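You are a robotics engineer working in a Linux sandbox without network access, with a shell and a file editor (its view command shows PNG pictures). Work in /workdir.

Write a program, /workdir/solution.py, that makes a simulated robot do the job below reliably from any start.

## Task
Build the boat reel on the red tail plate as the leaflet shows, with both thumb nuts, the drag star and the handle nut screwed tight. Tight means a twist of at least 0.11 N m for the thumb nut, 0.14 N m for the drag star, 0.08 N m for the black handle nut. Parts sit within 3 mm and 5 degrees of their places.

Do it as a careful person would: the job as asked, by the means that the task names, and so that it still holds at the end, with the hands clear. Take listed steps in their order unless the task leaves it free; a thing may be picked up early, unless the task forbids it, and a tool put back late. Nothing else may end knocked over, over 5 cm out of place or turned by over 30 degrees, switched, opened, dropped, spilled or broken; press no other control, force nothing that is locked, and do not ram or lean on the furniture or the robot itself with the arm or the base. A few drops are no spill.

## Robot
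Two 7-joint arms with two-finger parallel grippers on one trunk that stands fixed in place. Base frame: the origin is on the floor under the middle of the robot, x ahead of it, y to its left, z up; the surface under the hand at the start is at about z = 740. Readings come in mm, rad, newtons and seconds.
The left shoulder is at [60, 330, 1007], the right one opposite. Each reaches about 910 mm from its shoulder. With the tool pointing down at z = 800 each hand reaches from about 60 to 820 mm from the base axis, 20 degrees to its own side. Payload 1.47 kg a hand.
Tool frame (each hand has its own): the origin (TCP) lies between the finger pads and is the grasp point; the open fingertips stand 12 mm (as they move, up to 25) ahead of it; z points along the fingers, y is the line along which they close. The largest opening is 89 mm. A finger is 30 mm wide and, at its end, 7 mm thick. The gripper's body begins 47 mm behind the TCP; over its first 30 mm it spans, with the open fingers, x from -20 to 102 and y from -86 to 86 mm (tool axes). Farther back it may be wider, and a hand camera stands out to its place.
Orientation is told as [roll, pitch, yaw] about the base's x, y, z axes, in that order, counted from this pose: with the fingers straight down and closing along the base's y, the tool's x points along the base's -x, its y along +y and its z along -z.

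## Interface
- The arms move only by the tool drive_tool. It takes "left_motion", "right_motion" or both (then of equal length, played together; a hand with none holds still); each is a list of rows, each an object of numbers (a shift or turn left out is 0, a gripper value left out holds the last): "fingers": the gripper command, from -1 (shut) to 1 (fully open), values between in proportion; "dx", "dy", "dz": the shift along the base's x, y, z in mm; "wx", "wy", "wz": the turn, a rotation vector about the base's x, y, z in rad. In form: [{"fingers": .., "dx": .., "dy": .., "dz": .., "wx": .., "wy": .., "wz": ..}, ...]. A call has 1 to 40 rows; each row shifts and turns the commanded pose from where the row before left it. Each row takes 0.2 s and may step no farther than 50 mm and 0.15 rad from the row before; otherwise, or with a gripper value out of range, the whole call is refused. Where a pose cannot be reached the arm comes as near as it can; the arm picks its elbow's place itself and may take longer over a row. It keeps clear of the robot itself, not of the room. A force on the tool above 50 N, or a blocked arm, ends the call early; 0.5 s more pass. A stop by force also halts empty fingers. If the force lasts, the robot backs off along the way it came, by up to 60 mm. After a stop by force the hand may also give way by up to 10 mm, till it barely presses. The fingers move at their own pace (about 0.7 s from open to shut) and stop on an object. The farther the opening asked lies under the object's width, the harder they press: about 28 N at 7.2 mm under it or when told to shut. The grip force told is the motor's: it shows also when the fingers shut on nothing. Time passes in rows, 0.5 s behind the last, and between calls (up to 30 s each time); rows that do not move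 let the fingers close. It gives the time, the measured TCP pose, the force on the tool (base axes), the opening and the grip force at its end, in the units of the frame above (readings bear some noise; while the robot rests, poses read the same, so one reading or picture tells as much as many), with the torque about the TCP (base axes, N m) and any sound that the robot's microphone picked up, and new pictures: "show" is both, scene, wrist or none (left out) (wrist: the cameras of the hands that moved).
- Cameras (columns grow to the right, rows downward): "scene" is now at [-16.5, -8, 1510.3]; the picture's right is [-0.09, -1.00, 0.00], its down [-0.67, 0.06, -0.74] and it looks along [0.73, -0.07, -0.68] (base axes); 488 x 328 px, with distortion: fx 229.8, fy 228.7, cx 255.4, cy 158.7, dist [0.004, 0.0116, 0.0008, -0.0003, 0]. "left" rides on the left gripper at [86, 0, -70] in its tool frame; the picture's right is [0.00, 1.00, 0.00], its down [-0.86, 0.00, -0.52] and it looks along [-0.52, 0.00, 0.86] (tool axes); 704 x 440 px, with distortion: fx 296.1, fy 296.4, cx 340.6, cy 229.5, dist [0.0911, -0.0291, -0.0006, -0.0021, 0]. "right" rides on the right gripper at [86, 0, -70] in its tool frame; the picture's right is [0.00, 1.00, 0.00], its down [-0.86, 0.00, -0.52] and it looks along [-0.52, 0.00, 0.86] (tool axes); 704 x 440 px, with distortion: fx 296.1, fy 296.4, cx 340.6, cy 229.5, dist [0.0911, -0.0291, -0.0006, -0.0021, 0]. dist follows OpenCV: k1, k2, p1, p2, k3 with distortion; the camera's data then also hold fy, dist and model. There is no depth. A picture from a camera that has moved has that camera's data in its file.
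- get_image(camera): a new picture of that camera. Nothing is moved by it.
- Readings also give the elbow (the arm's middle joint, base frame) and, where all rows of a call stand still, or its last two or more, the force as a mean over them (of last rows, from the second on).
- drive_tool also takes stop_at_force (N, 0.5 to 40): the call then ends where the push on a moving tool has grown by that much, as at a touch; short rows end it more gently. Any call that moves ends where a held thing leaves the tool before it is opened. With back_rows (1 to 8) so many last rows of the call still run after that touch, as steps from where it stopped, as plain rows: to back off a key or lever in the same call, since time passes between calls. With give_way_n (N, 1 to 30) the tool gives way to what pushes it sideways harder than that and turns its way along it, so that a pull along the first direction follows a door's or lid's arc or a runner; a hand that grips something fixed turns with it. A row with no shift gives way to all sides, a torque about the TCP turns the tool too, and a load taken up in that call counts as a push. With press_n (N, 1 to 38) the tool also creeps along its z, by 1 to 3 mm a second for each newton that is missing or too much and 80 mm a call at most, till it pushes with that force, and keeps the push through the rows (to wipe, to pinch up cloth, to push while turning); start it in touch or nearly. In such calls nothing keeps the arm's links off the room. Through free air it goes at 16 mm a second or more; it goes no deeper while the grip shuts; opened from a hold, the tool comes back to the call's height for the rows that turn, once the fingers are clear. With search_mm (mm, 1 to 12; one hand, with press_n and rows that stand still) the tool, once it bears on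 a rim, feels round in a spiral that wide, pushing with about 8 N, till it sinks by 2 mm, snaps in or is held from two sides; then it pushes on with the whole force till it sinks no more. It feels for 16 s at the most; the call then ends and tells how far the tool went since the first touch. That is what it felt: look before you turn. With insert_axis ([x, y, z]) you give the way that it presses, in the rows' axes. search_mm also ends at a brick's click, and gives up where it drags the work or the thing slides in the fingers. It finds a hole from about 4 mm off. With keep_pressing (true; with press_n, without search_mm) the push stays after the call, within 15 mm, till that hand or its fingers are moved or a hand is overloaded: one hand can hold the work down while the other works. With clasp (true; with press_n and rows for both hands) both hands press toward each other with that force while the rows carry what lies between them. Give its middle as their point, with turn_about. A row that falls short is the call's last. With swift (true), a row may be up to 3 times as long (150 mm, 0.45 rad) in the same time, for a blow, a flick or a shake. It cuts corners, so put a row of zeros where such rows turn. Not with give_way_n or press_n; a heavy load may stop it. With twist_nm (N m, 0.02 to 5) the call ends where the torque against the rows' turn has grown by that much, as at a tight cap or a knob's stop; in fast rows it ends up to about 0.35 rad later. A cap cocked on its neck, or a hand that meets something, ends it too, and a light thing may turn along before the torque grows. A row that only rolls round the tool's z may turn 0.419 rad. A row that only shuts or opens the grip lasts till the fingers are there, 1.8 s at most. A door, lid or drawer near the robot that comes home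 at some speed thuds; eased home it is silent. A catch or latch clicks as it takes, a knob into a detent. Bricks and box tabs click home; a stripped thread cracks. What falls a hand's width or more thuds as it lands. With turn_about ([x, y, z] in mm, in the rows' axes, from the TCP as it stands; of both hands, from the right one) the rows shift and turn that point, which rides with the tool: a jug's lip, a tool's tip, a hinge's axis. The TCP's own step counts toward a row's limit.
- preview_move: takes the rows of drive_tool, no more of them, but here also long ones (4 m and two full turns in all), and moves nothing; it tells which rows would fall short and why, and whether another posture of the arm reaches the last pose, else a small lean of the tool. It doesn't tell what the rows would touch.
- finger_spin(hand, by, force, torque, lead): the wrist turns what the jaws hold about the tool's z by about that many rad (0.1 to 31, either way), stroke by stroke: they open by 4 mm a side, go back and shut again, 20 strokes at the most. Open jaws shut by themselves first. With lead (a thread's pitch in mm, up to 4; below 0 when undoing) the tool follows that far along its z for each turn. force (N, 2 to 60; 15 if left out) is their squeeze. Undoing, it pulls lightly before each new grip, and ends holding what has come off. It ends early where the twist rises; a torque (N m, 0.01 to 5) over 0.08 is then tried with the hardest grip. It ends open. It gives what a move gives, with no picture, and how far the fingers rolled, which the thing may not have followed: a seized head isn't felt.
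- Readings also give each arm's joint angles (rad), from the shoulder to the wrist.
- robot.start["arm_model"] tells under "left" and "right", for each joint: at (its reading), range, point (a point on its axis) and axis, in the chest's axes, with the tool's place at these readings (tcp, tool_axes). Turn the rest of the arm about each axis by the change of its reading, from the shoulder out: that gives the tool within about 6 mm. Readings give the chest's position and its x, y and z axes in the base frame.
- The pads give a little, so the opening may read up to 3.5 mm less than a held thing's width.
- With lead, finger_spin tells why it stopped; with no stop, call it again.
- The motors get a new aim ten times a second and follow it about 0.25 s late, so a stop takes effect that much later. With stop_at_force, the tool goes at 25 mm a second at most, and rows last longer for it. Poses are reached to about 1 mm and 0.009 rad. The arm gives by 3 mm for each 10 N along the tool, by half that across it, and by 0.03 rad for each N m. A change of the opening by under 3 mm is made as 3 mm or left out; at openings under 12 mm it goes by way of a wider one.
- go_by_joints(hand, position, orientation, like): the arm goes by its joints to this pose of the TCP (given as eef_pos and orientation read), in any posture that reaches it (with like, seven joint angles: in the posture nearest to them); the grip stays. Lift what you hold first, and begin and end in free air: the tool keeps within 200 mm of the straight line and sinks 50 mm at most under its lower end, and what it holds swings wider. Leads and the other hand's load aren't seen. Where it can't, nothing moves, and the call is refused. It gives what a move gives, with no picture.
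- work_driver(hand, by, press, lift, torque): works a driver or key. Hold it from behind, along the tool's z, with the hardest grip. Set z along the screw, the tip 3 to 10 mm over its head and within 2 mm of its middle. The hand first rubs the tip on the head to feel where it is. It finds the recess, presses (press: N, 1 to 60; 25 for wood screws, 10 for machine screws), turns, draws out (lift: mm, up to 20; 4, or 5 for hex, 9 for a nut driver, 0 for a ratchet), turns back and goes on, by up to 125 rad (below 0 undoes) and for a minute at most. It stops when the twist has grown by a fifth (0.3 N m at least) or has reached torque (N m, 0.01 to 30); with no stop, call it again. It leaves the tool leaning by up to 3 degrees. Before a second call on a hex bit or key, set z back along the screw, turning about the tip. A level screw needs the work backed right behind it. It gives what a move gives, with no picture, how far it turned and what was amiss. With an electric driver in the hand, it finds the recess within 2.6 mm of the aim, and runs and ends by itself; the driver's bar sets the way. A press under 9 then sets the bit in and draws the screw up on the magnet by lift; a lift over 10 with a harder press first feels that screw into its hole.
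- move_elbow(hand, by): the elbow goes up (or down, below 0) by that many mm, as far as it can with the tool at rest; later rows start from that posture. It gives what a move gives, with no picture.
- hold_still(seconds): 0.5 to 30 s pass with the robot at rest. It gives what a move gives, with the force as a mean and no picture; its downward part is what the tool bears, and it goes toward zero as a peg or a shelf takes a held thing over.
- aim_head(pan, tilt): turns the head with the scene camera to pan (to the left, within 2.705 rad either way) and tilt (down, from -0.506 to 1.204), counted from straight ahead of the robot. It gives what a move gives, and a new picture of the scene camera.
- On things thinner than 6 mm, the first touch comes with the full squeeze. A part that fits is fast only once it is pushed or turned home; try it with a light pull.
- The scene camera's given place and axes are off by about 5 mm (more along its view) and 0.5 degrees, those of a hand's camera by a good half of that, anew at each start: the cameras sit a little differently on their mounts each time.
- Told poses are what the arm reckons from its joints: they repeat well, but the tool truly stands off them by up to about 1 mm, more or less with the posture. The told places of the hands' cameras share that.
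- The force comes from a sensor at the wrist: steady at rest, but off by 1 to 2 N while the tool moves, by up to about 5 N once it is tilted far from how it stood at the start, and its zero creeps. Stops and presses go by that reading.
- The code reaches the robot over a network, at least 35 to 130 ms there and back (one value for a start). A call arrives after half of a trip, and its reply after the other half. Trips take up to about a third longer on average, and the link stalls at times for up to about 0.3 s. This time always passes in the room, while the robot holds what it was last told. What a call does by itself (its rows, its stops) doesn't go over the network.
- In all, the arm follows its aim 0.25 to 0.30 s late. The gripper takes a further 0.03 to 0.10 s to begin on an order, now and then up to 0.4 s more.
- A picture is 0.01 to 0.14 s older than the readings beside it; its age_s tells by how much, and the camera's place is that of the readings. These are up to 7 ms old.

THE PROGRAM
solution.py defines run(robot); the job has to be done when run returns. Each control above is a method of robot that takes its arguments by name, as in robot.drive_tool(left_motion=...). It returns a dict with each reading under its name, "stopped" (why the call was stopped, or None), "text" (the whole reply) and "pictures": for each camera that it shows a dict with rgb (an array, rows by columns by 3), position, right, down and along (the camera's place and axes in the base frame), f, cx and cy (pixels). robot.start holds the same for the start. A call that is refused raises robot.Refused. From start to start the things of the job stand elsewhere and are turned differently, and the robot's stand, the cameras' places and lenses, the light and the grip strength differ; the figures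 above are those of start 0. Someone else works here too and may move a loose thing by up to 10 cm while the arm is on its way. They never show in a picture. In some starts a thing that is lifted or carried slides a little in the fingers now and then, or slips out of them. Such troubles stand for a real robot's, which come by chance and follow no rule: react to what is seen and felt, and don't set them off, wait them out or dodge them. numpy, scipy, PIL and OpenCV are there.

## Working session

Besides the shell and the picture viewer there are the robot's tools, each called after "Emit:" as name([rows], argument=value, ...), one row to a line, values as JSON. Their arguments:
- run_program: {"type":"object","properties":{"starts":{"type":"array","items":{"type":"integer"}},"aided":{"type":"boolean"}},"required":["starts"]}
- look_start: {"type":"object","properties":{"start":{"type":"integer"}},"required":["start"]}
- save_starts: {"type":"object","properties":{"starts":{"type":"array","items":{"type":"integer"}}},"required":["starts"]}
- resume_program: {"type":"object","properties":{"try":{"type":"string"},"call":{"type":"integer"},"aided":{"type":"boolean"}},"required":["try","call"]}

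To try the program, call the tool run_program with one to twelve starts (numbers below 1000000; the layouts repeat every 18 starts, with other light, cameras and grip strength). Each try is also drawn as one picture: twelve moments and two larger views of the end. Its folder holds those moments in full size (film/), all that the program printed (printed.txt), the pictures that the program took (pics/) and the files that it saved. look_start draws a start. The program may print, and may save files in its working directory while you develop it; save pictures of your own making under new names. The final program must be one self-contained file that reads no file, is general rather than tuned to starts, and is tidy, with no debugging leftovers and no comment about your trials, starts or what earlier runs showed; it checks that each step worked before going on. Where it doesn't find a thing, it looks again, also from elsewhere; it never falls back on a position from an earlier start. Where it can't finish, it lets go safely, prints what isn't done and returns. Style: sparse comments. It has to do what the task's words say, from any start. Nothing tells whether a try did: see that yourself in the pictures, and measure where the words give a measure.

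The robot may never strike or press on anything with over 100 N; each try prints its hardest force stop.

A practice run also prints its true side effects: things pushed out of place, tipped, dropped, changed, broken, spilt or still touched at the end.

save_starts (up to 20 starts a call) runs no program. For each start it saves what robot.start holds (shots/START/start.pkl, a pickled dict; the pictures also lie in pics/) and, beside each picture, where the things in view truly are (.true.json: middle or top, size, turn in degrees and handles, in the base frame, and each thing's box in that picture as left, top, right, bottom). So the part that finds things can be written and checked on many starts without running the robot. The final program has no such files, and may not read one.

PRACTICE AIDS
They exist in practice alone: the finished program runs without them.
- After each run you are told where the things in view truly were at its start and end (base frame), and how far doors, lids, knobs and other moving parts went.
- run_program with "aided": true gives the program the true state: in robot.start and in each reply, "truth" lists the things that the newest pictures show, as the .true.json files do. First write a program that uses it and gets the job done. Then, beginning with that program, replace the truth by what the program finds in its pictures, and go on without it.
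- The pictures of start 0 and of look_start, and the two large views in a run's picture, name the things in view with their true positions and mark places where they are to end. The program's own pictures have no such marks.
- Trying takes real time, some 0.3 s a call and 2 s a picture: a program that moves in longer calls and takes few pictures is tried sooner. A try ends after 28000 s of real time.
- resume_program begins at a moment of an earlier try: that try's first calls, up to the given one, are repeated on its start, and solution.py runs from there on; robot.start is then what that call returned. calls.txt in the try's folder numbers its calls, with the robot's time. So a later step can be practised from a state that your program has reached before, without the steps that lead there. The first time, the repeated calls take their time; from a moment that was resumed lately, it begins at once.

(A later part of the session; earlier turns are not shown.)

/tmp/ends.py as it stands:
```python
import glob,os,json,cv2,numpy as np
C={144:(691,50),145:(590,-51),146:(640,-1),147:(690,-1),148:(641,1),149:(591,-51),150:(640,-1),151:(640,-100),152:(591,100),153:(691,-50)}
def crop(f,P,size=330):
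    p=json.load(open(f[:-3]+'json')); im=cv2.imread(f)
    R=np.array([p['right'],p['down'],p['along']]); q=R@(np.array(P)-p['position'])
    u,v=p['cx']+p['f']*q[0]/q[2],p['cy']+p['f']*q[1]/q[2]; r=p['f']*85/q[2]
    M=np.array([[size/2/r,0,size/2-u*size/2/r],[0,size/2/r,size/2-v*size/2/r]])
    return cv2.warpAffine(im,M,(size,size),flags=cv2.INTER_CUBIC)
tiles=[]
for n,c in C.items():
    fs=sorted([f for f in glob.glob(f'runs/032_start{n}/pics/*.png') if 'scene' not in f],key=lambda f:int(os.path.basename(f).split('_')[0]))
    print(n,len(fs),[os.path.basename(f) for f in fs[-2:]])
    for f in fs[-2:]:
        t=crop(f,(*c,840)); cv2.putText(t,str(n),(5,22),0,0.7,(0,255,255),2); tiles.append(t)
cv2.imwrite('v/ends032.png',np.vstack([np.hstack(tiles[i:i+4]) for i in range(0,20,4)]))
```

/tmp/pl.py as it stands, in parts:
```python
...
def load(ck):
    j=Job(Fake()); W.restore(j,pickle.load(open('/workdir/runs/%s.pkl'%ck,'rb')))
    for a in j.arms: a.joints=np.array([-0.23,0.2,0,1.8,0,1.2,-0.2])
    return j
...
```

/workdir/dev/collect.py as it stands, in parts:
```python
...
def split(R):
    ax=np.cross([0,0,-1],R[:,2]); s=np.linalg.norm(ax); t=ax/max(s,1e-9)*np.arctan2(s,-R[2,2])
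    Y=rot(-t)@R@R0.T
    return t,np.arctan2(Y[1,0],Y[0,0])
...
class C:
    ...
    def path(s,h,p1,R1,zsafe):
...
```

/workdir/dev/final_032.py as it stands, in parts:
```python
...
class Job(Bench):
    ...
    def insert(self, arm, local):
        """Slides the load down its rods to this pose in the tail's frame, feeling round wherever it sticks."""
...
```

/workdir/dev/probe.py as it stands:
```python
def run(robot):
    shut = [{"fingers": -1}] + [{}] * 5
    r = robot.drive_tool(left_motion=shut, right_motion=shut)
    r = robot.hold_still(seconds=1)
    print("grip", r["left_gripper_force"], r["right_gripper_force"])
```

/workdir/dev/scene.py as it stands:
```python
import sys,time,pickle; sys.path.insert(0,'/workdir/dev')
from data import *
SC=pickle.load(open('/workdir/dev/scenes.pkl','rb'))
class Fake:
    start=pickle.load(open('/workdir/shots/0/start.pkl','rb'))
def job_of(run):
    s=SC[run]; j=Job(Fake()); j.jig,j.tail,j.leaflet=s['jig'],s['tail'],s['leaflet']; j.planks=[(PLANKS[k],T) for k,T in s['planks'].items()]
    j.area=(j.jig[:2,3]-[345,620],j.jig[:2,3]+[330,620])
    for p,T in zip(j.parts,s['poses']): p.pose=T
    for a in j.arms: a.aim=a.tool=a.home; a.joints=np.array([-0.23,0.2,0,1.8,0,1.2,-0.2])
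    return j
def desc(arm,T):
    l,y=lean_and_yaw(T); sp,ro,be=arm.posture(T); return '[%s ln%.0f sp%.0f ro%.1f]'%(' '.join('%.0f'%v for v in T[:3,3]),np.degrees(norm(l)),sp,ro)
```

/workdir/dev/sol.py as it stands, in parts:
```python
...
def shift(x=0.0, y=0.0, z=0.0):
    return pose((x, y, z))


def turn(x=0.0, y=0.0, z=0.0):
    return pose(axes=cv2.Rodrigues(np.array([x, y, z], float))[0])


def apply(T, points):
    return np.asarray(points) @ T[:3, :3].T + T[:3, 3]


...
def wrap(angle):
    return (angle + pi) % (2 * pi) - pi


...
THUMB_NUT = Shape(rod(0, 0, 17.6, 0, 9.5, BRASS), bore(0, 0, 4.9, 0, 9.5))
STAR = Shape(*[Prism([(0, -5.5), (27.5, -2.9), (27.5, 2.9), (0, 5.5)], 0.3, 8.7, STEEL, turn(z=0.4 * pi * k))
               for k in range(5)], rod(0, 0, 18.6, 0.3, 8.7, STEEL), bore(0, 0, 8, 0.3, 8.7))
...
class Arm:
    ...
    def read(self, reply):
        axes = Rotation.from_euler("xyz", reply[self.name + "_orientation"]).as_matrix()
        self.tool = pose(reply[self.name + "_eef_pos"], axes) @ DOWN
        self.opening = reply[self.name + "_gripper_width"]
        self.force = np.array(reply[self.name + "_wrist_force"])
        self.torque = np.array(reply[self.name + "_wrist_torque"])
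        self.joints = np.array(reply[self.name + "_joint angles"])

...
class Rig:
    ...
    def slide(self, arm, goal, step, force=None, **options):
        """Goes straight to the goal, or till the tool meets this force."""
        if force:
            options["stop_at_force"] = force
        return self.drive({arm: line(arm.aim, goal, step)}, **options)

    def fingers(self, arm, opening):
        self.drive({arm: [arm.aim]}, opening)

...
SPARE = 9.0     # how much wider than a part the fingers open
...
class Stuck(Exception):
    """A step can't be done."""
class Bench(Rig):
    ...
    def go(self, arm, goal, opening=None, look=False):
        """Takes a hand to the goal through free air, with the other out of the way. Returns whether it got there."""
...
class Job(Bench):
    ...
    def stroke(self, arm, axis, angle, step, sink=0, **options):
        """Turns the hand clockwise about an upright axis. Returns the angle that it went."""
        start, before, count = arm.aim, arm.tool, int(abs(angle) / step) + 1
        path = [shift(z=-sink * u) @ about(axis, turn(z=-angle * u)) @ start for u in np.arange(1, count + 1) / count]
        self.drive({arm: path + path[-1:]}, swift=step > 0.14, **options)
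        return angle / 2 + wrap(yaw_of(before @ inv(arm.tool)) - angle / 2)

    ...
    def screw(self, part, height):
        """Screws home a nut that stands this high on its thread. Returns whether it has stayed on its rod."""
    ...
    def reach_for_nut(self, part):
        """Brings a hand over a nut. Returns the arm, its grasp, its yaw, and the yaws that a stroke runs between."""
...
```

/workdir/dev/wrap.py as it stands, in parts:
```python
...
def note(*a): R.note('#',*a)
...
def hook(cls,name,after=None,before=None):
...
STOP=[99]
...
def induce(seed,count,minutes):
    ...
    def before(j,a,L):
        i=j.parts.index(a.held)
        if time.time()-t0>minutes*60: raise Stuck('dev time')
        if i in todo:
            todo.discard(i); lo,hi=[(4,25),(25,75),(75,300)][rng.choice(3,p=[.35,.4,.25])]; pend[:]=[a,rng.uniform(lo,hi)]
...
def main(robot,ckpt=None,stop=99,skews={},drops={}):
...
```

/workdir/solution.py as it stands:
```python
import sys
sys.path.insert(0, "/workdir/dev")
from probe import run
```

Emit:
run_program(starts=[144,145,146,147,148,149,150,151,152,153], aided=true)

```text
start 144: the program ran to its end; ended at 4 s after 2 calls; force stops 0; side effects: none; picture: runs/033_start144/film.png
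truly, at the start (base frame, mm): yellow spool middle [559.0, 186.0, 761.0], turned 78.0 degrees; frame pillar middle [847.0, 340.0, 762.0], turned -48.0 degrees; frame pillar middle [782.0, 122.0, 762.0], turned -158.0 degrees; reel foot middle [648.0, 147.0, 752.0], turned -90.0 degrees; bridge plate middle [756.0, 370.0, 794.0], turned -90.0 degrees; steel pinion middle [640.0, 487.0, 746.0], turned -13.0 degrees; brass main gear middle [582.0, 319.0, 744.0], turned 66.0 degrees; black drag washer middle [642.0, -90.0, 760.0], turned -90.0 degrees; brass spacer middle [756.0, -202.0, 762.0], turned 32.0 degrees; red side cover middle [754.0, -117.0, 767.0], turned -90.0 degrees; crank handle middle [745.0, -295.0, 769.0], turned -90.0 degrees; thumb nut middle [721.0, -374.0, 745.0], turned -134.0 degrees; thumb nut middle [576.0, -126.0, 745.0], turned 38.0 degrees; drag star middle [546.0, -1.0, 744.0], turned 81.0 degrees; black handle nut middle [668.0, -327.0, 760.0], turned 148.0 degrees
truly, at the end (base frame, mm): yellow spool middle [559.0, 186.0, 761.0], turned 78.0 degrees; frame pillar middle [847.0, 340.0, 762.0], turned -48.0 degrees; frame pillar middle [782.0, 122.0, 762.0], turned -158.0 degrees; reel foot middle [648.0, 147.0, 752.0], turned -90.0 degrees; bridge plate middle [756.0, 370.0, 794.0], turned -90.0 degrees; steel pinion middle [640.0, 487.0, 746.0], turned -13.0 degrees; brass main gear middle [582.0, 319.0, 744.0], turned 66.0 degrees; black drag washer middle [642.0, -90.0, 760.0], turned -90.0 degrees; brass spacer middle [756.0, -202.0, 762.0], turned 32.0 degrees; red side cover middle [754.0, -117.0, 767.0], turned -90.0 degrees; crank handle middle [745.0, -295.0, 769.0], turned -90.0 degrees; thumb nut middle [721.0, -374.0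, 745.0], turned -134.0 degrees; thumb nut middle [576.0, -126.0, 745.0], turned 38.0 degrees; drag star middle [546.0, -1.0, 744.0], turned 81.0 degrees; black handle nut middle [668.0, -327.0, 760.0], turned 148.0 degrees
grip 23.0 22.7

start 145: the program ran to its end; ended at 4 s after 2 calls; force stops 0; side effects: none; picture: runs/033_start145/film.png
truly, at the start (base frame, mm): yellow spool middle [749.0, 265.0, 761.0], turned -173.0 degrees; frame pillar middle [701.0, 132.0, 774.0], turned 155.0 degrees; frame pillar middle [477.0, 183.0, 762.0], turned -26.0 degrees; reel foot middle [478.0, 257.0, 748.0], turned 177.0 degrees; bridge plate middle [656.0, 270.0, 794.0], turned -90.0 degrees; steel pinion middle [484.0, -5.0, 746.0], turned -20.0 degrees; brass main gear middle [554.0, 70.0, 756.0], turned 119.0 degrees; black drag washer middle [534.0, -194.0, 760.0], turned -88.0 degrees; brass spacer middle [653.0, -484.0, 750.0], turned -43.0 degrees; red side cover middle [647.0, -217.0, 767.0], turned -88.0 degrees; crank handle middle [643.0, -396.0, 769.0], turned -88.0 degrees; thumb nut middle [559.0, -262.0, 757.0], turned -78.0 degrees; thumb nut middle [338.0, -345.0, 745.0], turned -55.0 degrees; drag star middle [567.0, -324.0, 756.0], turned -38.0 degrees; black handle nut middle [496.0, -362.0, 748.0], turned -117.0 degrees; tail plate middle [590.0, -56.0, 797.0], turned -90.0 degrees
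truly, at the end (base frame, mm): yellow spool middle [749.0, 265.0, 761.0], turned -173.0 degrees; frame pillar middle [701.0, 132.0, 774.0], turned 155.0 degrees; frame pillar middle [477.0, 183.0, 762.0], turned -26.0 degrees; reel foot middle [478.0, 257.0, 748.0], turned 177.0 degrees; bridge plate middle [656.0, 270.0, 794.0], turned -90.0 degrees; steel pinion middle [484.0, -5.0, 746.0], turned -20.0 degrees; brass main gear middle [554.0, 70.0, 756.0], turned 119.0 degrees; black drag washer middle [534.0, -194.0, 760.0], turned -88.0 degrees; brass spacer middle [653.0, -484.0, 750.0], turned -43.0 degrees; red side cover middle [647.0, -217.0, 767.0], turned -88.0 degrees; crank handle middle [643.0, -396.0, 769.0], turned -88.0 degrees; thumb nut middle [559.0, -262.0, 757.0], turned -78.0 degrees; thumb nut middle [338.0, -345.0, 745.0], turned -55.0 degrees; drag star middle [567.0, -324.0, 756.0], turned -38.0 degrees; black handle nut middle [496.0, -362.0, 748.0], turned -117.0 degrees; tail plate middle [590.0, -56.0, 797.0], turned -90.0 degrees
grip 23.2 23.1

start 146: the program ran to its end; ended at 4 s after 2 calls; force stops 0; side effects: none; picture: runs/033_start146/film.png
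truly, at the start (base frame, mm): yellow spool middle [623.0, 200.0, 773.0], turned -75.0 degrees; frame pillar middle [777.0, 353.0, 762.0], turned 92.0 degrees; frame pillar middle [756.0, 114.0, 774.0], turned 165.0 degrees; reel foot middle [751.0, 205.0, 760.0], turned 1.0 degrees; bridge plate middle [706.0, 320.0, 794.0], turned -90.0 degrees; steel pinion middle [748.0, 81.0, 746.0], turned 60.0 degrees; brass main gear middle [446.0, 112.0, 744.0], turned 46.0 degrees; black drag washer middle [599.0, -124.0, 760.0], turned -90.0 degrees; brass spacer middle [527.0, -356.0, 750.0], turned 30.0 degrees; red side cover middle [711.0, -150.0, 767.0], turned -90.0 degrees; crank handle middle [703.0, -328.0, 769.0], turned -90.0 degrees; thumb nut middle [507.0, 100.0, 745.0], turned -83.0 degrees; thumb nut middle [512.0, -152.0, 745.0], turned 65.0 degrees; drag star middle [554.0, -274.0, 750.0], turned -164.0 degrees; black handle nut middle [603.0, -441.0, 748.0], turned -178.0 degrees; frame board middle [660.0, 245.0, 758.0], turned -90.0 degrees
truly, at the end (base frame, mm): yellow spool middle [623.0, 200.0, 773.0], turned -75.0 degrees; frame pillar middle [777.0, 353.0, 762.0], turned 92.0 degrees; frame pillar middle [756.0, 114.0, 774.0], turned 165.0 degrees; reel foot middle [751.0, 205.0, 760.0], turned 1.0 degrees; bridge plate middle [706.0, 320.0, 794.0], turned -90.0 degrees; steel pinion middle [748.0, 81.0, 746.0], turned 60.0 degrees; brass main gear middle [446.0, 112.0, 744.0], turned 46.0 degrees; black drag washer middle [599.0, -124.0, 760.0], turned -90.0 degrees; brass spacer middle [527.0, -356.0, 750.0], turned 30.0 degrees; red side cover middle [711.0, -150.0, 767.0], turned -90.0 degrees; crank handle middle [703.0, -328.0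, 769.0], turned -90.0 degrees; thumb nut middle [507.0, 100.0, 745.0], turned -83.0 degrees; thumb nut middle [512.0, -152.0, 745.0], turned 65.0 degrees; drag star middle [554.0, -274.0, 750.0], turned -164.0 degrees; black handle nut middle [603.0, -441.0, 748.0], turned -178.0 degrees; frame board middle [660.0, 245.0, 758.0], turned -90.0 degrees
grip 22.1 21.1

start 147: the program ran to its end; ended at 4 s after 2 calls; force stops 0; side effects: none; picture: runs/033_start147/film.png
truly, at the start (base frame, mm): yellow spool middle [568.0, 58.0, 761.0], turned -17.0 degrees; frame pillar middle [862.0, 235.0, 762.0], turned 142.0 degrees; frame pillar middle [703.0, 134.0, 774.0], turned 135.0 degrees; reel foot middle [586.0, 234.0, 762.0], turned 149.0 degrees; bridge plate middle [756.0, 320.0, 794.0], turned -90.0 degrees; steel pinion middle [659.0, 373.0, 758.0], turned -129.0 degrees; brass main gear middle [719.0, 175.0, 756.0], turned -13.0 degrees; black drag washer middle [642.0, -140.0, 760.0], turned -90.0 degrees; brass spacer middle [729.0, -95.0, 755.0], turned -156.0 degrees; red side cover middle [637.0, -431.0, 755.0], turned 2.0 degrees; crank handle middle [745.0, -345.0, 769.0], turned -90.0 degrees; thumb nut middle [776.0, -142.0, 757.0], turned 142.0 degrees; thumb nut middle [577.0, -155.0, 745.0], turned 160.0 degrees; drag star middle [668.0, -242.0, 756.0], turned -129.0 degrees; black handle nut middle [806.0, -269.0, 760.0], turned -6.0 degrees; frame board middle [710.0, 245.0, 758.0], turned -90.0 degrees
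truly, at the end (base frame, mm): yellow spool middle [568.0, 58.0, 761.0], turned -17.0 degrees; frame pillar middle [862.0, 235.0, 762.0], turned 142.0 degrees; frame pillar middle [703.0, 134.0, 774.0], turned 135.0 degrees; reel foot middle [586.0, 234.0, 762.0], turned 149.0 degrees; bridge plate middle [756.0, 320.0, 794.0], turned -90.0 degrees; steel pinion middle [659.0, 373.0, 758.0], turned -129.0 degrees; brass main gear middle [719.0, 175.0, 756.0], turned -13.0 degrees; black drag washer middle [642.0, -140.0, 760.0], turned -90.0 degrees; brass spacer middle [729.0, -95.0, 755.0], turned -156.0 degrees; red side cover middle [637.0, -431.0, 755.0], turned 2.0 degrees; crank handle middle [745.0, -345.0, 769.0], turned -90.0 degrees; thumb nut middle [577.0, -155.0, 745.0], turned 160.0 degrees; drag star middle [668.0, -242.0, 756.0], turned -129.0 degrees; black handle nut middle [806.0, -269.0, 760.0], turned -6.0 degrees; frame board middle [710.0, 245.0, 758.0], turned -90.0 degrees; tail plate middle [690.0, -6.0, 797.0], turned -90.0 degrees
grip 22.9 22.0

start 148: the program ran to its end; ended at 4 s after 2 calls; force stops 0; side effects: none; picture: runs/033_start148/film.png
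truly, at the start (base frame, mm): yellow spool middle [583.0, 131.0, 773.0], turned -4.0 degrees; frame pillar middle [523.0, 121.0, 762.0], turned 58.0 degrees; frame pillar middle [764.0, 42.0, 762.0], turned 1.0 degrees; reel foot middle [553.0, 287.0, 759.0], turned -180.0 degrees; bridge plate middle [706.0, 320.0, 794.0], turned -90.0 degrees; steel pinion middle [800.0, 355.0, 746.0], turned -156.0 degrees; brass main gear middle [873.0, 315.0, 744.0], turned 102.0 degrees; black drag washer middle [592.0, -140.0, 760.0], turned -90.0 degrees; brass spacer middle [545.0, -275.0, 755.0], turned 151.0 degrees; red side cover middle [708.0, -193.0, 767.0], turned 21.0 degrees; crank handle middle [695.0, -345.0, 769.0], turned -90.0 degrees; thumb nut middle [741.0, -385.0, 749.0], turned -180.0 degrees; drag star middle [478.0, -94.0, 744.0], turned 166.0 degrees; black handle nut middle [522.0, -409.0, 748.0], turned 83.0 degrees; frame board middle [660.0, 245.0, 758.0], turned -90.0 degrees; tail plate middle [640.0, -6.0, 797.0], turned -90.0 degrees
truly, at the end (base frame, mm): yellow spool middle [583.0, 131.0, 773.0], turned -4.0 degrees; frame pillar middle [523.0, 121.0, 762.0], turned 58.0 degrees; frame pillar middle [764.0, 42.0, 762.0], turned 1.0 degrees; reel foot middle [553.0, 287.0, 759.0], turned -180.0 degrees; bridge plate middle [706.0, 320.0, 794.0], turned -90.0 degrees; steel pinion middle [800.0, 355.0, 746.0], turned -156.0 degrees; brass main gear middle [873.0, 315.0, 744.0], turned 102.0 degrees; black drag washer middle [592.0, -140.0, 760.0], turned -90.0 degrees; brass spacer middle [545.0, -275.0, 755.0], turned 151.0 degrees; red side cover middle [708.0, -193.0, 767.0], turned 21.0 degrees; crank handle middle [695.0, -345.0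, 769.0], turned -90.0 degrees; thumb nut middle [741.0, -385.0, 749.0], turned -180.0 degrees; thumb nut middle [683.0, -399.0, 745.0], turned 61.0 degrees; drag star middle [478.0, -94.0, 744.0], turned 166.0 degrees; black handle nut middle [522.0, -409.0, 748.0], turned 83.0 degrees; frame board middle [660.0, 245.0, 758.0], turned -90.0 degrees
grip 19.4 18.2

start 149: the program ran to its end; ended at 4 s after 2 calls; force stops 0; side effects: none; picture: runs/033_start149/film.png
truly, at the start (base frame, mm): yellow spool middle [489.0, 335.0, 768.0], turned -134.0 degrees; frame pillar middle [488.0, 144.0, 762.0], turned -88.0 degrees; frame pillar middle [695.0, 87.0, 774.0], turned -76.0 degrees; reel foot middle [479.0, 203.0, 762.0], turned 41.0 degrees; bridge plate middle [656.0, 270.0, 794.0], turned -90.0 degrees; steel pinion middle [691.0, -23.0, 746.0], turned 121.0 degrees; brass main gear middle [744.0, 14.0, 744.0], turned -65.0 degrees; black drag washer middle [542.0, -190.0, 760.0], turned -90.0 degrees; brass spacer middle [599.0, -444.0, 755.0], turned 98.0 degrees; red side cover middle [629.0, -217.0, 767.0], turned 1.0 degrees; crank handle middle [645.0, -395.0, 769.0], turned -90.0 degrees; thumb nut middle [430.0, -191.0, 745.0], turned 89.0 degrees; thumb nut middle [669.0, -469.0, 745.0], turned 21.0 degrees; drag star middle [704.0, -324.0, 756.0], turned 21.0 degrees; black handle nut middle [498.0, -376.0, 748.0], turned -54.0 degrees; drive board middle [610.0, -295.0, 751.0], turned -90.0 degrees
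truly, at the end (base frame, mm): yellow spool middle [489.0, 335.0, 768.0], turned -134.0 degrees; frame pillar middle [488.0, 144.0, 762.0], turned -88.0 degrees; frame pillar middle [695.0, 87.0, 774.0], turned -76.0 degrees; reel foot middle [479.0, 203.0, 762.0], turned 41.0 degrees; bridge plate middle [656.0, 270.0, 794.0], turned -90.0 degrees; steel pinion middle [691.0, -23.0, 746.0], turned 121.0 degrees; brass main gear middle [744.0, 14.0, 744.0], turned -65.0 degrees; black drag washer middle [542.0, -190.0, 760.0], turned -90.0 degrees; brass spacer middle [599.0, -444.0, 755.0], turned 98.0 degrees; red side cover middle [629.0, -217.0, 767.0], turned 1.0 degrees; crank handle middle [645.0, -395.0, 769.0], turned -90.0 degrees; thumb nut middle [430.0, -191.0, 745.0], turned 89.0 degrees; thumb nut middle [669.0, -469.0, 745.0], turned 21.0 degrees; drag star middle [704.0, -324.0, 756.0], turned 21.0 degrees; black handle nut middle [498.0, -376.0, 748.0], turned -54.0 degrees; drive board middle [610.0, -295.0, 751.0], turned -90.0 degrees
grip 22.8 22.4

start 150: the program ran to its end; ended at 4 s after 2 calls; force stops 0; side effects: none; picture: runs/033_start150/film.png
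truly, at the start (base frame, mm): yellow spool middle [556.0, 417.0, 761.0], turned 136.0 degrees; frame pillar middle [633.0, 154.0, 774.0], turned 12.0 degrees; frame pillar middle [535.0, 56.0, 762.0], turned 140.0 degrees; reel foot middle [522.0, 291.0, 762.0], turned -130.0 degrees; bridge plate middle [706.0, 320.0, 794.0], turned -90.0 degrees; steel pinion middle [793.0, 77.0, 746.0], turned 179.0 degrees; brass main gear middle [726.0, 199.0, 756.0], turned -23.0 degrees; black drag washer middle [592.0, -140.0, 760.0], turned -90.0 degrees; brass spacer middle [771.0, 16.0, 750.0], turned 33.0 degrees; red side cover middle [704.0, -167.0, 767.0], turned -90.0 degrees; crank handle middle [695.0, -345.0, 769.0], turned -90.0 degrees; thumb nut middle [519.0, -198.0, 745.0], turned 112.0 degrees; thumb nut middle [607.0, -425.0, 745.0], turned 141.0 degrees; drag star middle [605.0, -265.0, 756.0], turned 18.0 degrees; black handle nut middle [786.0, -90.0, 748.0], turned -95.0 degrees; tail plate middle [640.0, -6.0, 797.0], turned -90.0 degrees
truly, at the end (base frame, mm): yellow spool middle [556.0, 417.0, 761.0], turned 136.0 degrees; frame pillar middle [633.0, 154.0, 774.0], turned 12.0 degrees; frame pillar middle [535.0, 56.0, 762.0], turned 140.0 degrees; reel foot middle [522.0, 291.0, 762.0], turned -130.0 degrees; bridge plate middle [706.0, 320.0, 794.0], turned -90.0 degrees; steel pinion middle [793.0, 77.0, 746.0], turned 179.0 degrees; brass main gear middle [726.0, 199.0, 756.0], turned -23.0 degrees; black drag washer middle [592.0, -140.0, 760.0], turned -90.0 degrees; brass spacer middle [771.0, 16.0, 750.0], turned 33.0 degrees; red side cover middle [704.0, -167.0, 767.0], turned -90.0 degrees; crank handle middle [695.0, -345.0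, 769.0], turned -90.0 degrees; thumb nut middle [519.0, -198.0, 745.0], turned 112.0 degrees; thumb nut middle [607.0, -425.0, 745.0], turned 141.0 degrees; drag star middle [605.0, -265.0, 756.0], turned 18.0 degrees; black handle nut middle [786.0, -90.0, 748.0], turned -95.0 degrees; tail plate middle [640.0, -6.0, 797.0], turned -90.0 degrees
grip 22.4 22.6

start 151: the program ran to its end; ended at 4 s after 2 calls; force stops 0; side effects: none; picture: runs/033_start151/film.png
truly, at the start (base frame, mm): yellow spool middle [505.0, -153.0, 761.0], turned 161.0 degrees; frame pillar middle [692.0, 84.0, 774.0], turned 24.0 degrees; frame pillar middle [774.0, -97.0, 762.0], turned -144.0 degrees; reel foot middle [503.0, 236.0, 762.0], turned -118.0 degrees; bridge plate middle [687.0, 231.0, 794.0], turned -85.0 degrees; steel pinion middle [765.0, -146.0, 746.0], turned -125.0 degrees; brass main gear middle [803.0, 179.0, 744.0], turned 71.0 degrees; black drag washer middle [594.0, -231.0, 760.0], turned -89.0 degrees; brass spacer middle [517.0, -281.0, 750.0], turned 90.0 degrees; red side cover middle [712.0, -330.0, 767.0], turned -173.0 degrees; crank handle middle [702.0, -433.0, 769.0], turned -89.0 degrees; thumb nut middle [603.0, -527.0, 745.0], turned -114.0 degrees; thumb nut middle [683.0, -218.0, 757.0], turned 57.0 degrees; drag star middle [753.0, -525.0, 744.0], turned 13.0 degrees; black handle nut middle [549.0, -459.0, 749.0], turned -95.0 degrees; frame board middle [647.0, 153.0, 758.0], turned -85.0 degrees
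truly, at the end (base frame, mm): yellow spool middle [505.0, -153.0, 761.0], turned 161.0 degrees; frame pillar middle [692.0, 84.0, 774.0], turned 24.0 degrees; frame pillar middle [774.0, -97.0, 762.0], turned -144.0 degrees; reel foot middle [503.0, 236.0, 762.0], turned -118.0 degrees; bridge plate middle [687.0, 231.0, 794.0], turned -85.0 degrees; steel pinion middle [765.0, -146.0, 746.0], turned -125.0 degrees; brass main gear middle [803.0, 179.0, 744.0], turned 71.0 degrees; black drag washer middle [594.0, -231.0, 760.0], turned -89.0 degrees; brass spacer middle [517.0, -281.0, 750.0], turned 90.0 degrees; red side cover middle [712.0, -330.0, 767.0], turned -173.0 degrees; crank handle middle [702.0, -433.0, 769.0], turned -89.0 degrees; thumb nut middle [603.0, -527.0, 745.0], turned -114.0 degrees; thumb nut middle [683.0, -218.0, 757.0], turned 57.0 degrees; drag star middle [753.0, -525.0, 744.0], turned 13.0 degrees; black handle nut middle [549.0, -459.0, 749.0], turned -95.0 degrees; frame board middle [647.0, 153.0, 758.0], turned -85.0 degrees
grip 22.9 22.5

start 152: the program ran to its end; ended at 4 s after 2 calls; force stops 0; side effects: none; picture: runs/033_start152/film.png
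truly, at the start (base frame, mm): yellow spool middle [547.0, 512.0, 761.0], turned 87.0 degrees; frame pillar middle [685.0, 95.0, 762.0], turned -114.0 degrees; frame pillar middle [731.0, 183.0, 762.0], turned 127.0 degrees; reel foot middle [476.0, 449.0, 762.0], turned 165.0 degrees; bridge plate middle [656.0, 420.0, 794.0], turned -90.0 degrees; steel pinion middle [483.0, 544.0, 746.0], turned 20.0 degrees; brass main gear middle [707.0, 276.0, 756.0], turned 30.0 degrees; black drag washer middle [542.0, -40.0, 760.0], turned -90.0 degrees; brass spacer middle [554.0, -317.0, 750.0], turned -151.0 degrees; red side cover middle [752.0, -183.0, 761.0], turned -91.0 degrees; crank handle middle [645.0, -245.0, 769.0], turned -90.0 degrees; thumb nut middle [730.0, 95.0, 745.0], turned 54.0 degrees; thumb nut middle [468.0, -153.0, 745.0], turned 174.0 degrees; drag star middle [790.0, -299.0, 744.0], turned 74.0 degrees; black handle nut middle [460.0, 0.0, 748.0], turned 35.0 degrees; frame board middle [610.0, 345.0, 758.0], turned -90.0 degrees
truly, at the end (base frame, mm): yellow spool middle [547.0, 512.0, 761.0], turned 87.0 degrees; frame pillar middle [685.0, 95.0, 762.0], turned -114.0 degrees; frame pillar middle [731.0, 183.0, 762.0], turned 127.0 degrees; reel foot middle [476.0, 449.0, 762.0], turned 165.0 degrees; bridge plate middle [656.0, 420.0, 794.0], turned -90.0 degrees; steel pinion middle [483.0, 544.0, 746.0], turned 20.0 degrees; brass main gear middle [707.0, 276.0, 756.0], turned 30.0 degrees; black drag washer middle [542.0, -40.0, 760.0], turned -90.0 degrees; brass spacer middle [554.0, -317.0, 750.0], turned -151.0 degrees; red side cover middle [752.0, -183.0, 761.0], turned -91.0 degrees; crank handle middle [645.0, -245.0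, 769.0], turned -90.0 degrees; thumb nut middle [730.0, 95.0, 745.0], turned 54.0 degrees; thumb nut middle [468.0, -153.0, 745.0], turned 174.0 degrees; drag star middle [790.0, -299.0, 744.0], turned 74.0 degrees; black handle nut middle [460.0, 0.0, 748.0], turned 35.0 degrees; frame board middle [610.0, 345.0, 758.0], turned -90.0 degrees
grip 22.5 22.4

start 153: the program ran to its end; ended at 4 s after 2 calls; force stops 0; side effects: none; picture: runs/033_start153/film.png
truly, at the start (base frame, mm): yellow spool middle [551.0, 94.0, 761.0], turned -42.0 degrees; frame pillar middle [706.0, 94.0, 774.0], turned -178.0 degrees; frame pillar middle [719.0, 38.0, 762.0], turned 88.0 degrees; reel foot middle [625.0, 262.0, 774.0], turned 45.0 degrees; bridge plate middle [756.0, 270.0, 794.0], turned -90.0 degrees; steel pinion middle [705.0, 427.0, 746.0], turned -46.0 degrees; brass main gear middle [813.0, -96.0, 744.0], turned -55.0 degrees; black drag washer middle [642.0, -190.0, 760.0], turned -90.0 degrees; brass spacer middle [549.0, -192.0, 750.0], turned 47.0 degrees; red side cover middle [754.0, -217.0, 767.0], turned -90.0 degrees; crank handle middle [745.0, -395.0, 769.0], turned -90.0 degrees; thumb nut middle [681.0, -488.0, 745.0], turned 115.0 degrees; thumb nut middle [724.0, -439.0, 749.0], turned -175.0 degrees; drag star middle [914.0, -300.0, 744.0], turned -82.0 degrees; black handle nut middle [578.0, -330.0, 748.0], turned -170.0 degrees; frame board middle [710.0, 195.0, 758.0], turned -90.0 degrees
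truly, at the end (base frame, mm): yellow spool middle [551.0, 94.0, 761.0], turned -42.0 degrees; frame pillar middle [706.0, 94.0, 774.0], turned -178.0 degrees; frame pillar middle [719.0, 38.0, 762.0], turned 88.0 degrees; reel foot middle [625.0, 262.0, 774.0], turned 45.0 degrees; bridge plate middle [756.0, 270.0, 794.0], turned -90.0 degrees; steel pinion middle [705.0, 427.0, 746.0], turned -46.0 degrees; brass main gear middle [813.0, -96.0, 744.0], turned -55.0 degrees; black drag washer middle [642.0, -190.0, 760.0], turned -90.0 degrees; brass spacer middle [549.0, -192.0, 750.0], turned 47.0 degrees; red side cover middle [754.0, -217.0, 767.0], turned -90.0 degrees; crank handle middle [745.0, -395.0, 769.0], turned -90.0 degrees; thumb nut middle [681.0, -488.0, 745.0], turned 115.0 degrees; thumb nut middle [724.0, -439.0, 749.0], turned -175.0 degrees; drag star middle [914.0, -300.0, 744.0], turned -82.0 degrees; black handle nut middle [578.0, -330.0, 748.0], turned -170.0 degrees; frame board middle [710.0, 195.0, 758.0], turned -90.0 degrees
grip 22.7 23.4
```

```bash
cd /workdir; cp dev/final_032.py solution.py; python3 - <<'EOF'
import sys; sys.path.insert(0,'/workdir/dev')
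import pickle
s=pickle.load(open('shots/0/start.pkl','rb')); print(s.keys())
import json,glob
f=sorted(glob.glob('shots/0/pics/*.true.json'))[0]; t=json.load(open(f)); print(json.dumps(t)[:900])
EOF
ls runs/025_*; head -c 2500 runs/025_*/exp.txt 2>/dev/null
```

```text
dict_keys(['stopped', 'text', 't', 'left_eef_pos', 'left_orientation', 'left_wrist_force', 'left_wrist_torque', 'left_gripper_width', 'left_gripper_force', 'left_joint angles', 'left_elbow', 'right_eef_pos', 'right_orientation', 'right_wrist_force', 'right_wrist_torque', 'right_gripper_width', 'right_gripper_force', 'right_joint angles', 'right_elbow', 'chest position', 'chest axes', 'head pan, tilt', 'pictures', 'arm_model'])
{"time_s": 0.0, "things": [{"name": "yellow spool", "centre": [559.0, 186.0, 761.0], "size": [58.0, 58.0, 42.0], "yaw": 78.0, "tilt": 0, "foot_top_z": [740.0, 782.0], "box": [284, 216, 325, 263]}, {"name": "frame pillar", "centre": [847.0, 340.0, 762.0], "size": [12.0, 12.0, 44.0], "yaw": -47.0, "tilt": 0, "foot_top_z": [740.0, 784.0], "box": [387, 349, 396, 373]}, {"name": "frame pillar", "centre": [782.0, 122.0, 762.0], "size": [12.0, 12.0, 44.0], "yaw": -158.0, "tilt": 0, "foot_top_z": [740.0, 784.0], "box": [273, 327, 284, 351]}, {"name": "reel foot", "centre": [648.0, 147.0, 752.0], "size": [17.0, 76.0, 44.0], "yaw": -90.0, "tilt": 112, "foot_top_z": [734.0, 769.0], "box": [272, 259, 299, 296]}, {"name": "bridge plate", "centre": [756.0, 370.0, 794.0], "size": [94.0, 94.0, 69.0], "yaw": -90.0, "tilt": 0, "foot_top_z": [760.0, 829.0], "box": [386, 309, 438, 363]}, {"name": "steel pin
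runs/025_start59:
calls.txt
exp.txt
film
film.png
log.pkl
log.txt
pics
printed.txt
solution.py

runs/025_start68:
calls.txt
exp.txt
film
film.png
log.pkl
log.txt
pics
printed.txt
solution.py
==> runs/025_start59/exp.txt <==
peck [839.0, 848.0]
start t22 h180.0 z865.8 n0 839.0 M0.01 F [0.6, 0.5, 0.8] w18.0 g21 ['stopped in row 12 (right hand): the force on the tool change']
first t24 h99.7 z866.2 n-79 839.0 M0.01 F [1.5, 0.1, -0.6] w18.0 g21 
run t34 h134.1 z863.0 n-251 838.0 M0.02 F [0.0, -0.7, 0.4] w18.0 g21 
run t42 h134.2 z863.5 n-423 838.0 M-0.01 F [1.5, 0.0, -0.1] w18.0 g20 
run t50 h134.1 z863.1 n-595 838.0 M0.00 F [1.0, -0.1, 0.0] w17.5 g20 
run t60 h134.1 z862.8 n-767 837.0 M0.02 F [0.6, -0.4, -0.3] w18.0 g21 
run t68 h134.1 z863.3 n-938 838.0 M0.00 F [1.2, -0.2, -0.3] w18.0 g21 
run t76 h133.9 z862.1 n-1110 837.0 M-0.01 F [1.1, 0.0, -0.3] w17.5 g21 
run t87 h134.1 z862.1 n-1282 836.0 M0.01 F [1.3, -0.2, -0.2] w18.0 g20 
run t96 h134.0 z861.7 n-1455 836.0 M0.03 F [1.3, -0.4, 0.0] w18.0 g21 
run t105 h134.0 z861.7 n-1626 835.0 M0.01 F [-0.1, 0.2, 0.0] w17.5 g21 
run t114 h133.9 z862.1 n-1798 835.0 M-0.01 F [1.1, -0.6, -0.1] w18.0 g20 
run t122 h133.8 z862.1 n-1970 835.0 M-0.01 F [1.0, 0.2, -0.1] w17.5 g21 
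run t136 h134.9 z862.2 n-2141 834.0 M-0.04 F [-0.4, 0.2, 0.2] w18.0 g21 ['stopped in row 30 (right hand): the torque grew by the amoun']
slow t148 h146.1 z862.1 n-2160 834.0 M0.07 F [1.9, 0.5, 0.3] w17.5 g21 
slow t160 h146.0 z861.7 n-2160 834.0 M0.09 F [0.8, 0.9, 0.3] w17.5 g21 
slow t173 h146.0 z860.3 n-2160 834.0 M0.10 F [-0.1, -0.5, 0.0] w17.5 g21 
loose t179 h197.3 z861.5 n-2135 834.0 M-0.02 F [0.1, -0.2, -0.1] w18.0 g22 
stair t185 h242.0 z860.7 n-2141 834.0 M-0.04 F [0.3, -0.4, -0.1] w18.0 g20 ['stopped in row 3 (right hand): the torque grew by the amount']
stair t189 h241.2 z861.0 n-2147 834.0 M0.00 F [0.0, 0.4, -0.3] w18.0 g21 ['stopped in row 4 (right hand): the torque grew by the amount']
stair t194 h241.7 z861.4 n-2152 834.0 M-0.03 F [-0.3, 0.5, 0.0] w17.5 g21 ['stopped in row 3 (right hand): the torque grew by the amount']
stair t200 h235.8 z861.4 n-2154 834.0 M-0.02 F [-0.4, 0.0, 0.1] w18.0 g21 ['stopped in row 6 (right hand): the torque grew by the amount']

==> runs/025_start68/exp.txt <==
peck [839.0, 848.0]
start t24 h180.1 z865.9 n0 839.0 M-0.01 F [0.7, -0.1, -0.1] w18.0 g28 ['stopped in row 12 (right hand): the force on the tool change']
first t27 h99.6 z866.0 n-80 839.0 M-0.01 F [-0.2, -0.4, -1.9] w18.0 g28 
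run t37 h134.1 z863.2 n-252 838.0 M0.00 F [-0.5, 0.4, -0.2] w18.0 g28 
run t45 h134.0 z862.8 n-423 838.0 M0.00 F [0.1, 0.3, -0.1] w18.0 g28 
run t55 h133.9 z864.3 n-595 838.0 M-0.02 F [1.0, 0.7, 0.5] w17.7 g28 
run t65 h134.2 z862.4 n-768 837.0 M-0.02 F [0.8, -0.4, 0.0] w18.0 g28 
run t75 h134.1 z863.6 n-938 837.0 M-0.02 F [-0.8, 0.5, -0.2] w18.0 g28 
run t85 h133.8 z861.7 n-1110 836.0 M-0.01 F [1.1, -0.6, 0.5] w17.7 g28 
run t94 h134.1 z861.7 n-1282 836.0 M0.01 F [0.4, -0.5, 0.0] w18.0 g28 
run t102 h133.8 z861.6 n-1454 836.0 M0.00 F [0.3, -0.7, -0.1] w17.7 g28 
run t112 h134.0 z861.9 n-1626 835.0 M-0.01 F [-0.1, 0.0, 0.1] w17.7 g28 
run t120 h134.0 z861.7 n-1799 835.0 M-0.01 F [-0.5, 0.2, -0.5] w18.0 g28 
run t128 h134.1 z861.8 n-1970 834.0 M-0.01 F [0.1, -0.3, 0.0] w17.7 g28 
run t140 h134.3 z861.8 n-2142 834.0 M0.03 F [-0.4, 0.1, -0.1] w18.0 g28 ['stopped in row 30 (right hand): the torque grew by the amoun']
slow t152 h146.1 z860.7 n-2160 834.0 M0.12 F [-0.2, -0.4, -0.1] w17.7 g29 
slow t165 h146.3 z860.8 n-2160 834.0 M0.11 F [0.0, 0.2, -0.3] w17.7 g27 
slow t177 h146.1 z860.8 n-2160 834.0 M0.12 F [-0.2, 0.3, -0.1] w17.7 g28 
loose t183 h196.9 z862.1 n-2129 834.0 M0.01 F [0.5, 0.7, -0.1] w17.7 g27 
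stair t189 h234.6 z861.8 n-2141 834.0 M-0.04 F [-0.3, 0.6, 0.1] w17.7 g28 ['stopped in row 6 (right hand): the torque grew by the amount']
stair t194 h240.6 z860.8 n-2150 834.0 M-0.03 F [0.0, 0.8, -0.3] w18.0 g27 ['stopped in row 4 (right hand): the torque grew by the amount']
stair t198 h244.5 z860.8 n-2152 834.0 M-0.06 F [-1.0, 0.9, 0.0] w17.7 g28 ['stopped in row 3 (right hand): the torque grew by the amount']
stair t203 h241.9 z861.3 n-2154 834.0 M-0.06 F [0.7, 1.0, -0.3] w17.7 g28 ['stopped in row 3 (right hand): the torque grew by the amount']
```

```bash
cd /workdir; cmp dev/sol.py dev/final_032.py && echo same; cat > dev/measure.py <<'EOF'
import sys,time; sys.path.insert(0,'/workdir/dev')
import wrap as W
from sol import *
T0=time.time()
def guard(j,*a,**k):
    if time.time()-T0>105*60: raise Stuck('dev time')
W.hook(Job,'find',before=guard); W.hook(Job,'screw',before=guard)
def true_yaw(c):
    ts=[t for t in W.TRUTH[0] if t['name']=='thumb nut' and norm(np.array(t['centre'])-c)<12]
    return ts[0]['yaw'] if ts else np.nan
def measure(j,nut):
    j.built.remove(nut)
    arm,grasp,yaw,first,last=j.reach_for_nut(nut); seat=j.tail@nut.seat; c=apply(seat,nut.shape.centre); y0=true_yaw(c); out=[]
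    def look():
        W.TRUTH[0]=[]; j.slide(arm,shift(z=nut.rise)@arm.aim,6,look=True); return round(float(np.degrees(wrap(np.radians(true_yaw(c)-y0)))),0)
    def at(a):
        j.go(arm,shift(z=nut.rise)@seat@turn(z=a)@grasp,nut.width+SPARE); j.slide(arm,seat@turn(z=a)@grasp,2,4); j.fingers(arm,0)
    for twist in (0.11,0.13):
        at(first-1.0); j.stroke(arm,seat[:3,3],-1.0,0.1); j.fingers(arm,nut.width+SPARE); loose=look()
        at(first); j.stroke(arm,seat[:3,3],min(first-last,1.55),0.04,twist_nm=twist); stop=bool(j.stopped); j.fingers(arm,nut.width+SPARE)
        out.append('%.2f: undone %+.0f, %s at %+.0f'%(twist,loose,'stop' if stop else 'NO STOP',look()))
    j.screw(nut,0); j.built.append(nut)
    line_='thumb nut left at yaw %.0f; degrees looser than that: '%y0+'; '.join(out); W.note('MEASURE',line_); print(line_)
def before(j,p):
    if p.shape is STAR:
        for nut in [q for q in j.built if q.shape is THUMB_NUT]:
            try: measure(j,nut)
            except Exception as e:
                W.note('MEASURE ERROR',repr(e)); print('measure error',repr(e))
                if nut not in j.built: j.built.append(nut)
W.hook(Job,'fit',before=before)
def run(robot): W.main(robot)
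EOF
cat /tmp/dry.py | cut -c1-220
```

```text
same
# dry run of screw() on a kinematic fake robot
import sys; sys.path.insert(0,'/workdir/dev')
from scene import *
import sol
class Kin:
    start=Fake.start; Refused=ValueError
    def __init__(s): s.T={}; s.w={'left':89,'right':89}; s.turned=0; s.seat=0; s.k=0; s.slip=1; s.t=0; s.n=0
    def reply(s,stopped=None,show='none'):
        r=dict(s.start); r['stopped']=stopped; r['pictures']={h:s.start['pictures'][h] for h in s.moved} if show=='wrist' else {}
        for h,T in s.T.items():
            a=next(a for a in s.job.arms if a.name==h)
            r[h+'_eef_pos']=T[:3,3]; r[h+'_orientation']=Rotation.from_matrix((T@DOWN)[:3,:3]).as_euler('xyz'); r[h+'_gripper_width']=s.w[h]; r[h+'_joint angles']=[0,0,0,0,0,1,a.side*a.posture(T)[1]]; r[h+'_wrist_torque'
        return r
    def drive_tool(s,show,**k):
        s.moved=[h for h in s.T if h+'_motion' in k]; s.n+=1; s.t+=0.6
        for h in s.moved:
            assert 1<=len(k[h+'_motion'])<=40
            for row in k[h+'_motion']:
                d=np.array([row[c] for c in('dx','dy','dz')]); w=np.array([row[c] for c in('wx','wy','wz')]); m=3 if k.get('swift') else 1; s.t+=0.2
                assert norm(d)<=50*m and norm(w)<=0.15*m,(d,w,k.keys())
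                if 'fingers' in row: s.w[h]=max(44.4*(row['fingers']+1),s.width); s.t+=0.5
                T=s.T[h]; s.T[h]=pose(T[:3,3]+d,(turn(*w)@T)[:3,:3])
                if s.k and s.w[h]<=s.width and s.job.arms[h=='right'].held is None:
                    s.turned-=w[2]
                    if 'twist_nm' in k and (s.turned-s.seat)*s.k>k['twist_nm']: s.turned+=w[2]; return s.reply('twist',show)
        return s.reply(None,show)
    def go_by_joints(s,hand,**k): s.T[hand]=next(a for a in s.job.arms if a.name==hand).home; return s.reply()
for run in ('007_start1','007_start9'):
    j=job_of(run); K=j.robot=Kin(); K.job=j; K.T={a.name:a.home for a in j.arms}
    j.refit_reel=lambda *a:None; j.refit_grip=lambda *a:None; j.find=lambda p:None; j.height_on_rod=lambda p,h:(setattr(p,'pose',j.tail@p.seat),0)[1]
    sol.refine=lambda s,T,*a,**k:T; sol.edge_fit=lambda *a:(1,99)
    if '9' in run: j.parts[3].pose=shift(719,38,740); j.parts[-1].pose=shift(578,-330,740)
    sd=j.set_down
    def set_down(arm,goal):
        p=arm.held; sd(arm,goal); p.pose=level(p.shape,goal,TABLE) if tilt_of(goal)<0.6 else goal
    j.set_down=set_down
    ps=sol.plan_strokes
    def pl(*a,ps=ps):
        r=ps(*a); print('   strokes',r[0].name,(a[1]@r[1])[:3,3].round(1),np.degrees(r[2]-r[3]).round()); return r
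    if '1' in run[-1]: sol.plan_strokes=pl
    b=j.bites; j.bites=lambda a,w,o:b(a,w,True)
    for p in j.parts:
        K.width=p.width; t=K.t; c=time.time(); n=K.n
        if p.thread: K.turned=1.6; K.seat=2*pi*(6.95 if 'handle' in p.name else 5.92); K.k,K.slip={'t':(0.32,0.15),'d':(0.55,9),'h':(9,0.2)}[p.name[0]]
        j.fit(p); print(p.name,'robot %.0f s, %d calls, cpu %.0f'%(K.t-t,K.n-n,time.time()-c), '%.3f'%((K.turned-K.seat)*K.k) if p.thread else '')
    Y=[0.6,0.2,0]
    def cy(c): y=Y.pop(0); c.pose=j.tail@c.seat@turn(z=y); K.turned=K.seat; print('crank',y); return y
    j.crank_yaw=cy; j.square_crank(); print(Y)
    j.finish()
```

```bash
cd /workdir; cat > /tmp/inner.py <<'EOF'
exec(open('/tmp/ends.py').read().split('tiles=[]')[0])
K={144:262,145:235,146:211,147:214,148:365,149:199,150:192,151:216,152:222,153:206}
tiles=[]
for n,c in C.items():
    f=glob.glob(f'runs/032_start{n}/pics/{K[n]:03d}_*.png')[0]
    t=crop(f,(c[0],c[1]-8,825),560)[120:440,120:440].copy(); cv2.putText(t,f'{n}:{K[n]}',(5,22),0,0.7,(0,255,255),2); tiles.append(t)
cv2.imwrite('v/inner032.png',np.vstack([np.hstack(tiles[i:i+5]) for i in (0,5)]))
EOF
python3 /tmp/inner.py
```

```text
(no output)
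```

View /workdir/v/inner032.png

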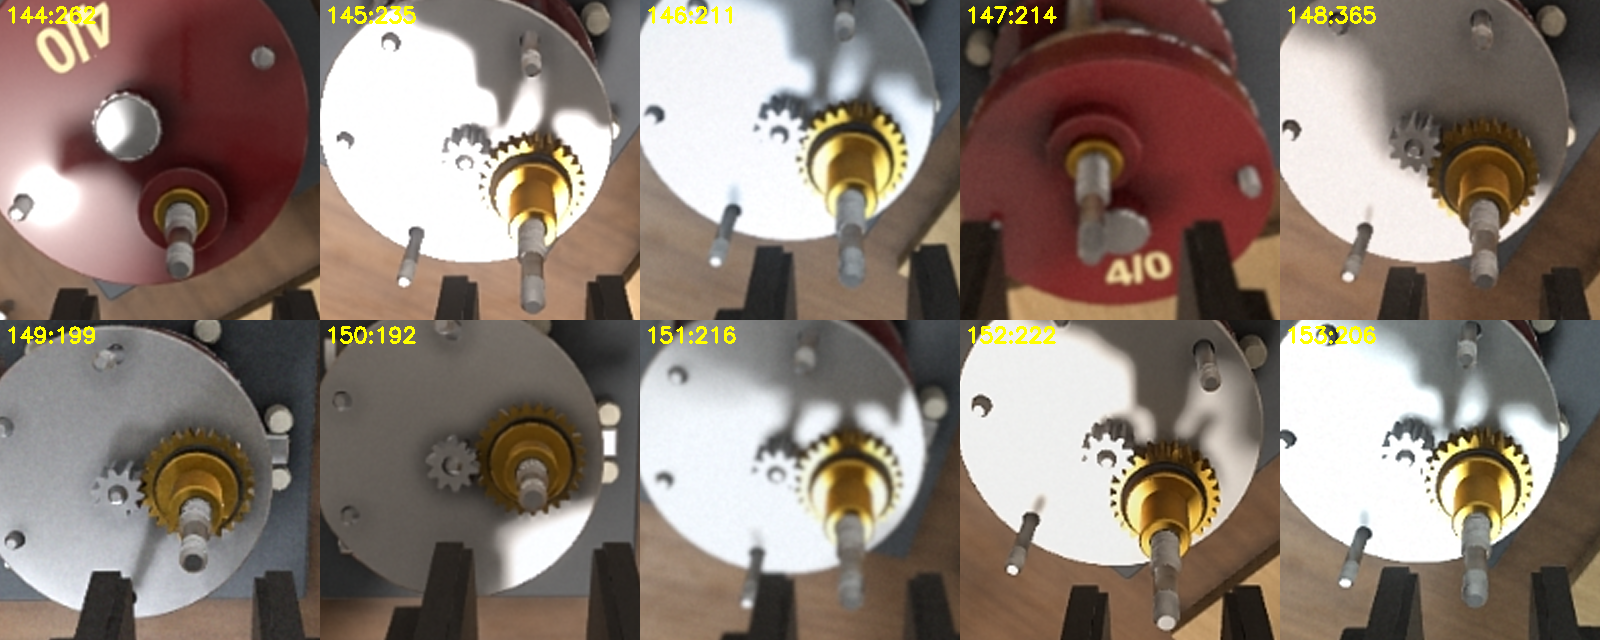

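```bash
cd /workdir; sed -i 's/144:262/144:196/; s/147:214/147:189/' /tmp/inner.py; echo "cv2.imwrite('v/inner032b.png',np.hstack([tiles[0],tiles[3]]))" >> /tmp/inner.py; python3 /tmp/inner.py
python3 - <<'EOF'
s=open('/tmp/dry.py').read().replace("import sol\n","import sol, measure, wrap as W\nclass N:\n    n=0\n    def note(s,*a): 'MEAS' in str(a) and print(*a)\nW.R=N(); W.ck=None; import os; os.chdir('/tmp'); import pickle; W.state=lambda j:0\n",1).replace("('007_start1','007_start9')","('007_start1',)").replace("r['stopped']=stopped;","r['stopped']=stopped; r['truth']=[dict(name='thumb nut',centre=apply(s.job.tail@p.seat,p.shape.centre),yaw=-np.degrees(s.turned),tilt=0,foot_top_z=[0,0]) for p in s.job.parts[10:12]];")
open('/tmp/dry3.py','w').write(s)
EOF
timeout 300 python3 /tmp/dry3.py 2>&1 | tail -22 | cut -c1-220
```

```text
thumb nut robot 196 s, 111 calls, cpu 6 0.658
   strokes right [626.  -50.  861.1] 120.0
   strokes right [626.  -50.  861.1] 120.0
   strokes right [626.  -50.  861.1] 120.0
   strokes right [626.  -50.  861.1] 120.0
# MEASURE thumb nut left at yaw 65; degrees looser than that: 0.11: undone +0, NO STOP at -89; 0.13: undone +0, NO STOP at -89
thumb nut left at yaw 65; degrees looser than that: 0.11: undone +0, NO STOP at -89; 0.13: undone +0, NO STOP at -89
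   strokes right [554.  -50.4 861.1] 120.0
   strokes right [554.  -50.4 861.1] 120.0
   strokes right [554.  -50.4 861.1] 120.0
   strokes right [554.  -50.4 861.1] 120.0
# MEASURE thumb nut left at yaw 5; degrees looser than that: 0.11: undone +0, NO STOP at -89; 0.13: undone +0, NO STOP at -89
thumb nut left at yaw 5; degrees looser than that: 0.11: undone +0, NO STOP at -89; 0.13: undone +0, NO STOP at -89
   strokes right [590.1 -73.2 868.2] 225.0
drag star robot 347 s, 156 calls, cpu 40 0.239
crank robot 25 s, 11 calls, cpu 1 
   strokes left [590.1 -73.2 900.1] 225.0
handle nut robot 152 s, 64 calls, cpu 1 0.387
crank 0.6
crank 0.2
crank 0
[]
```

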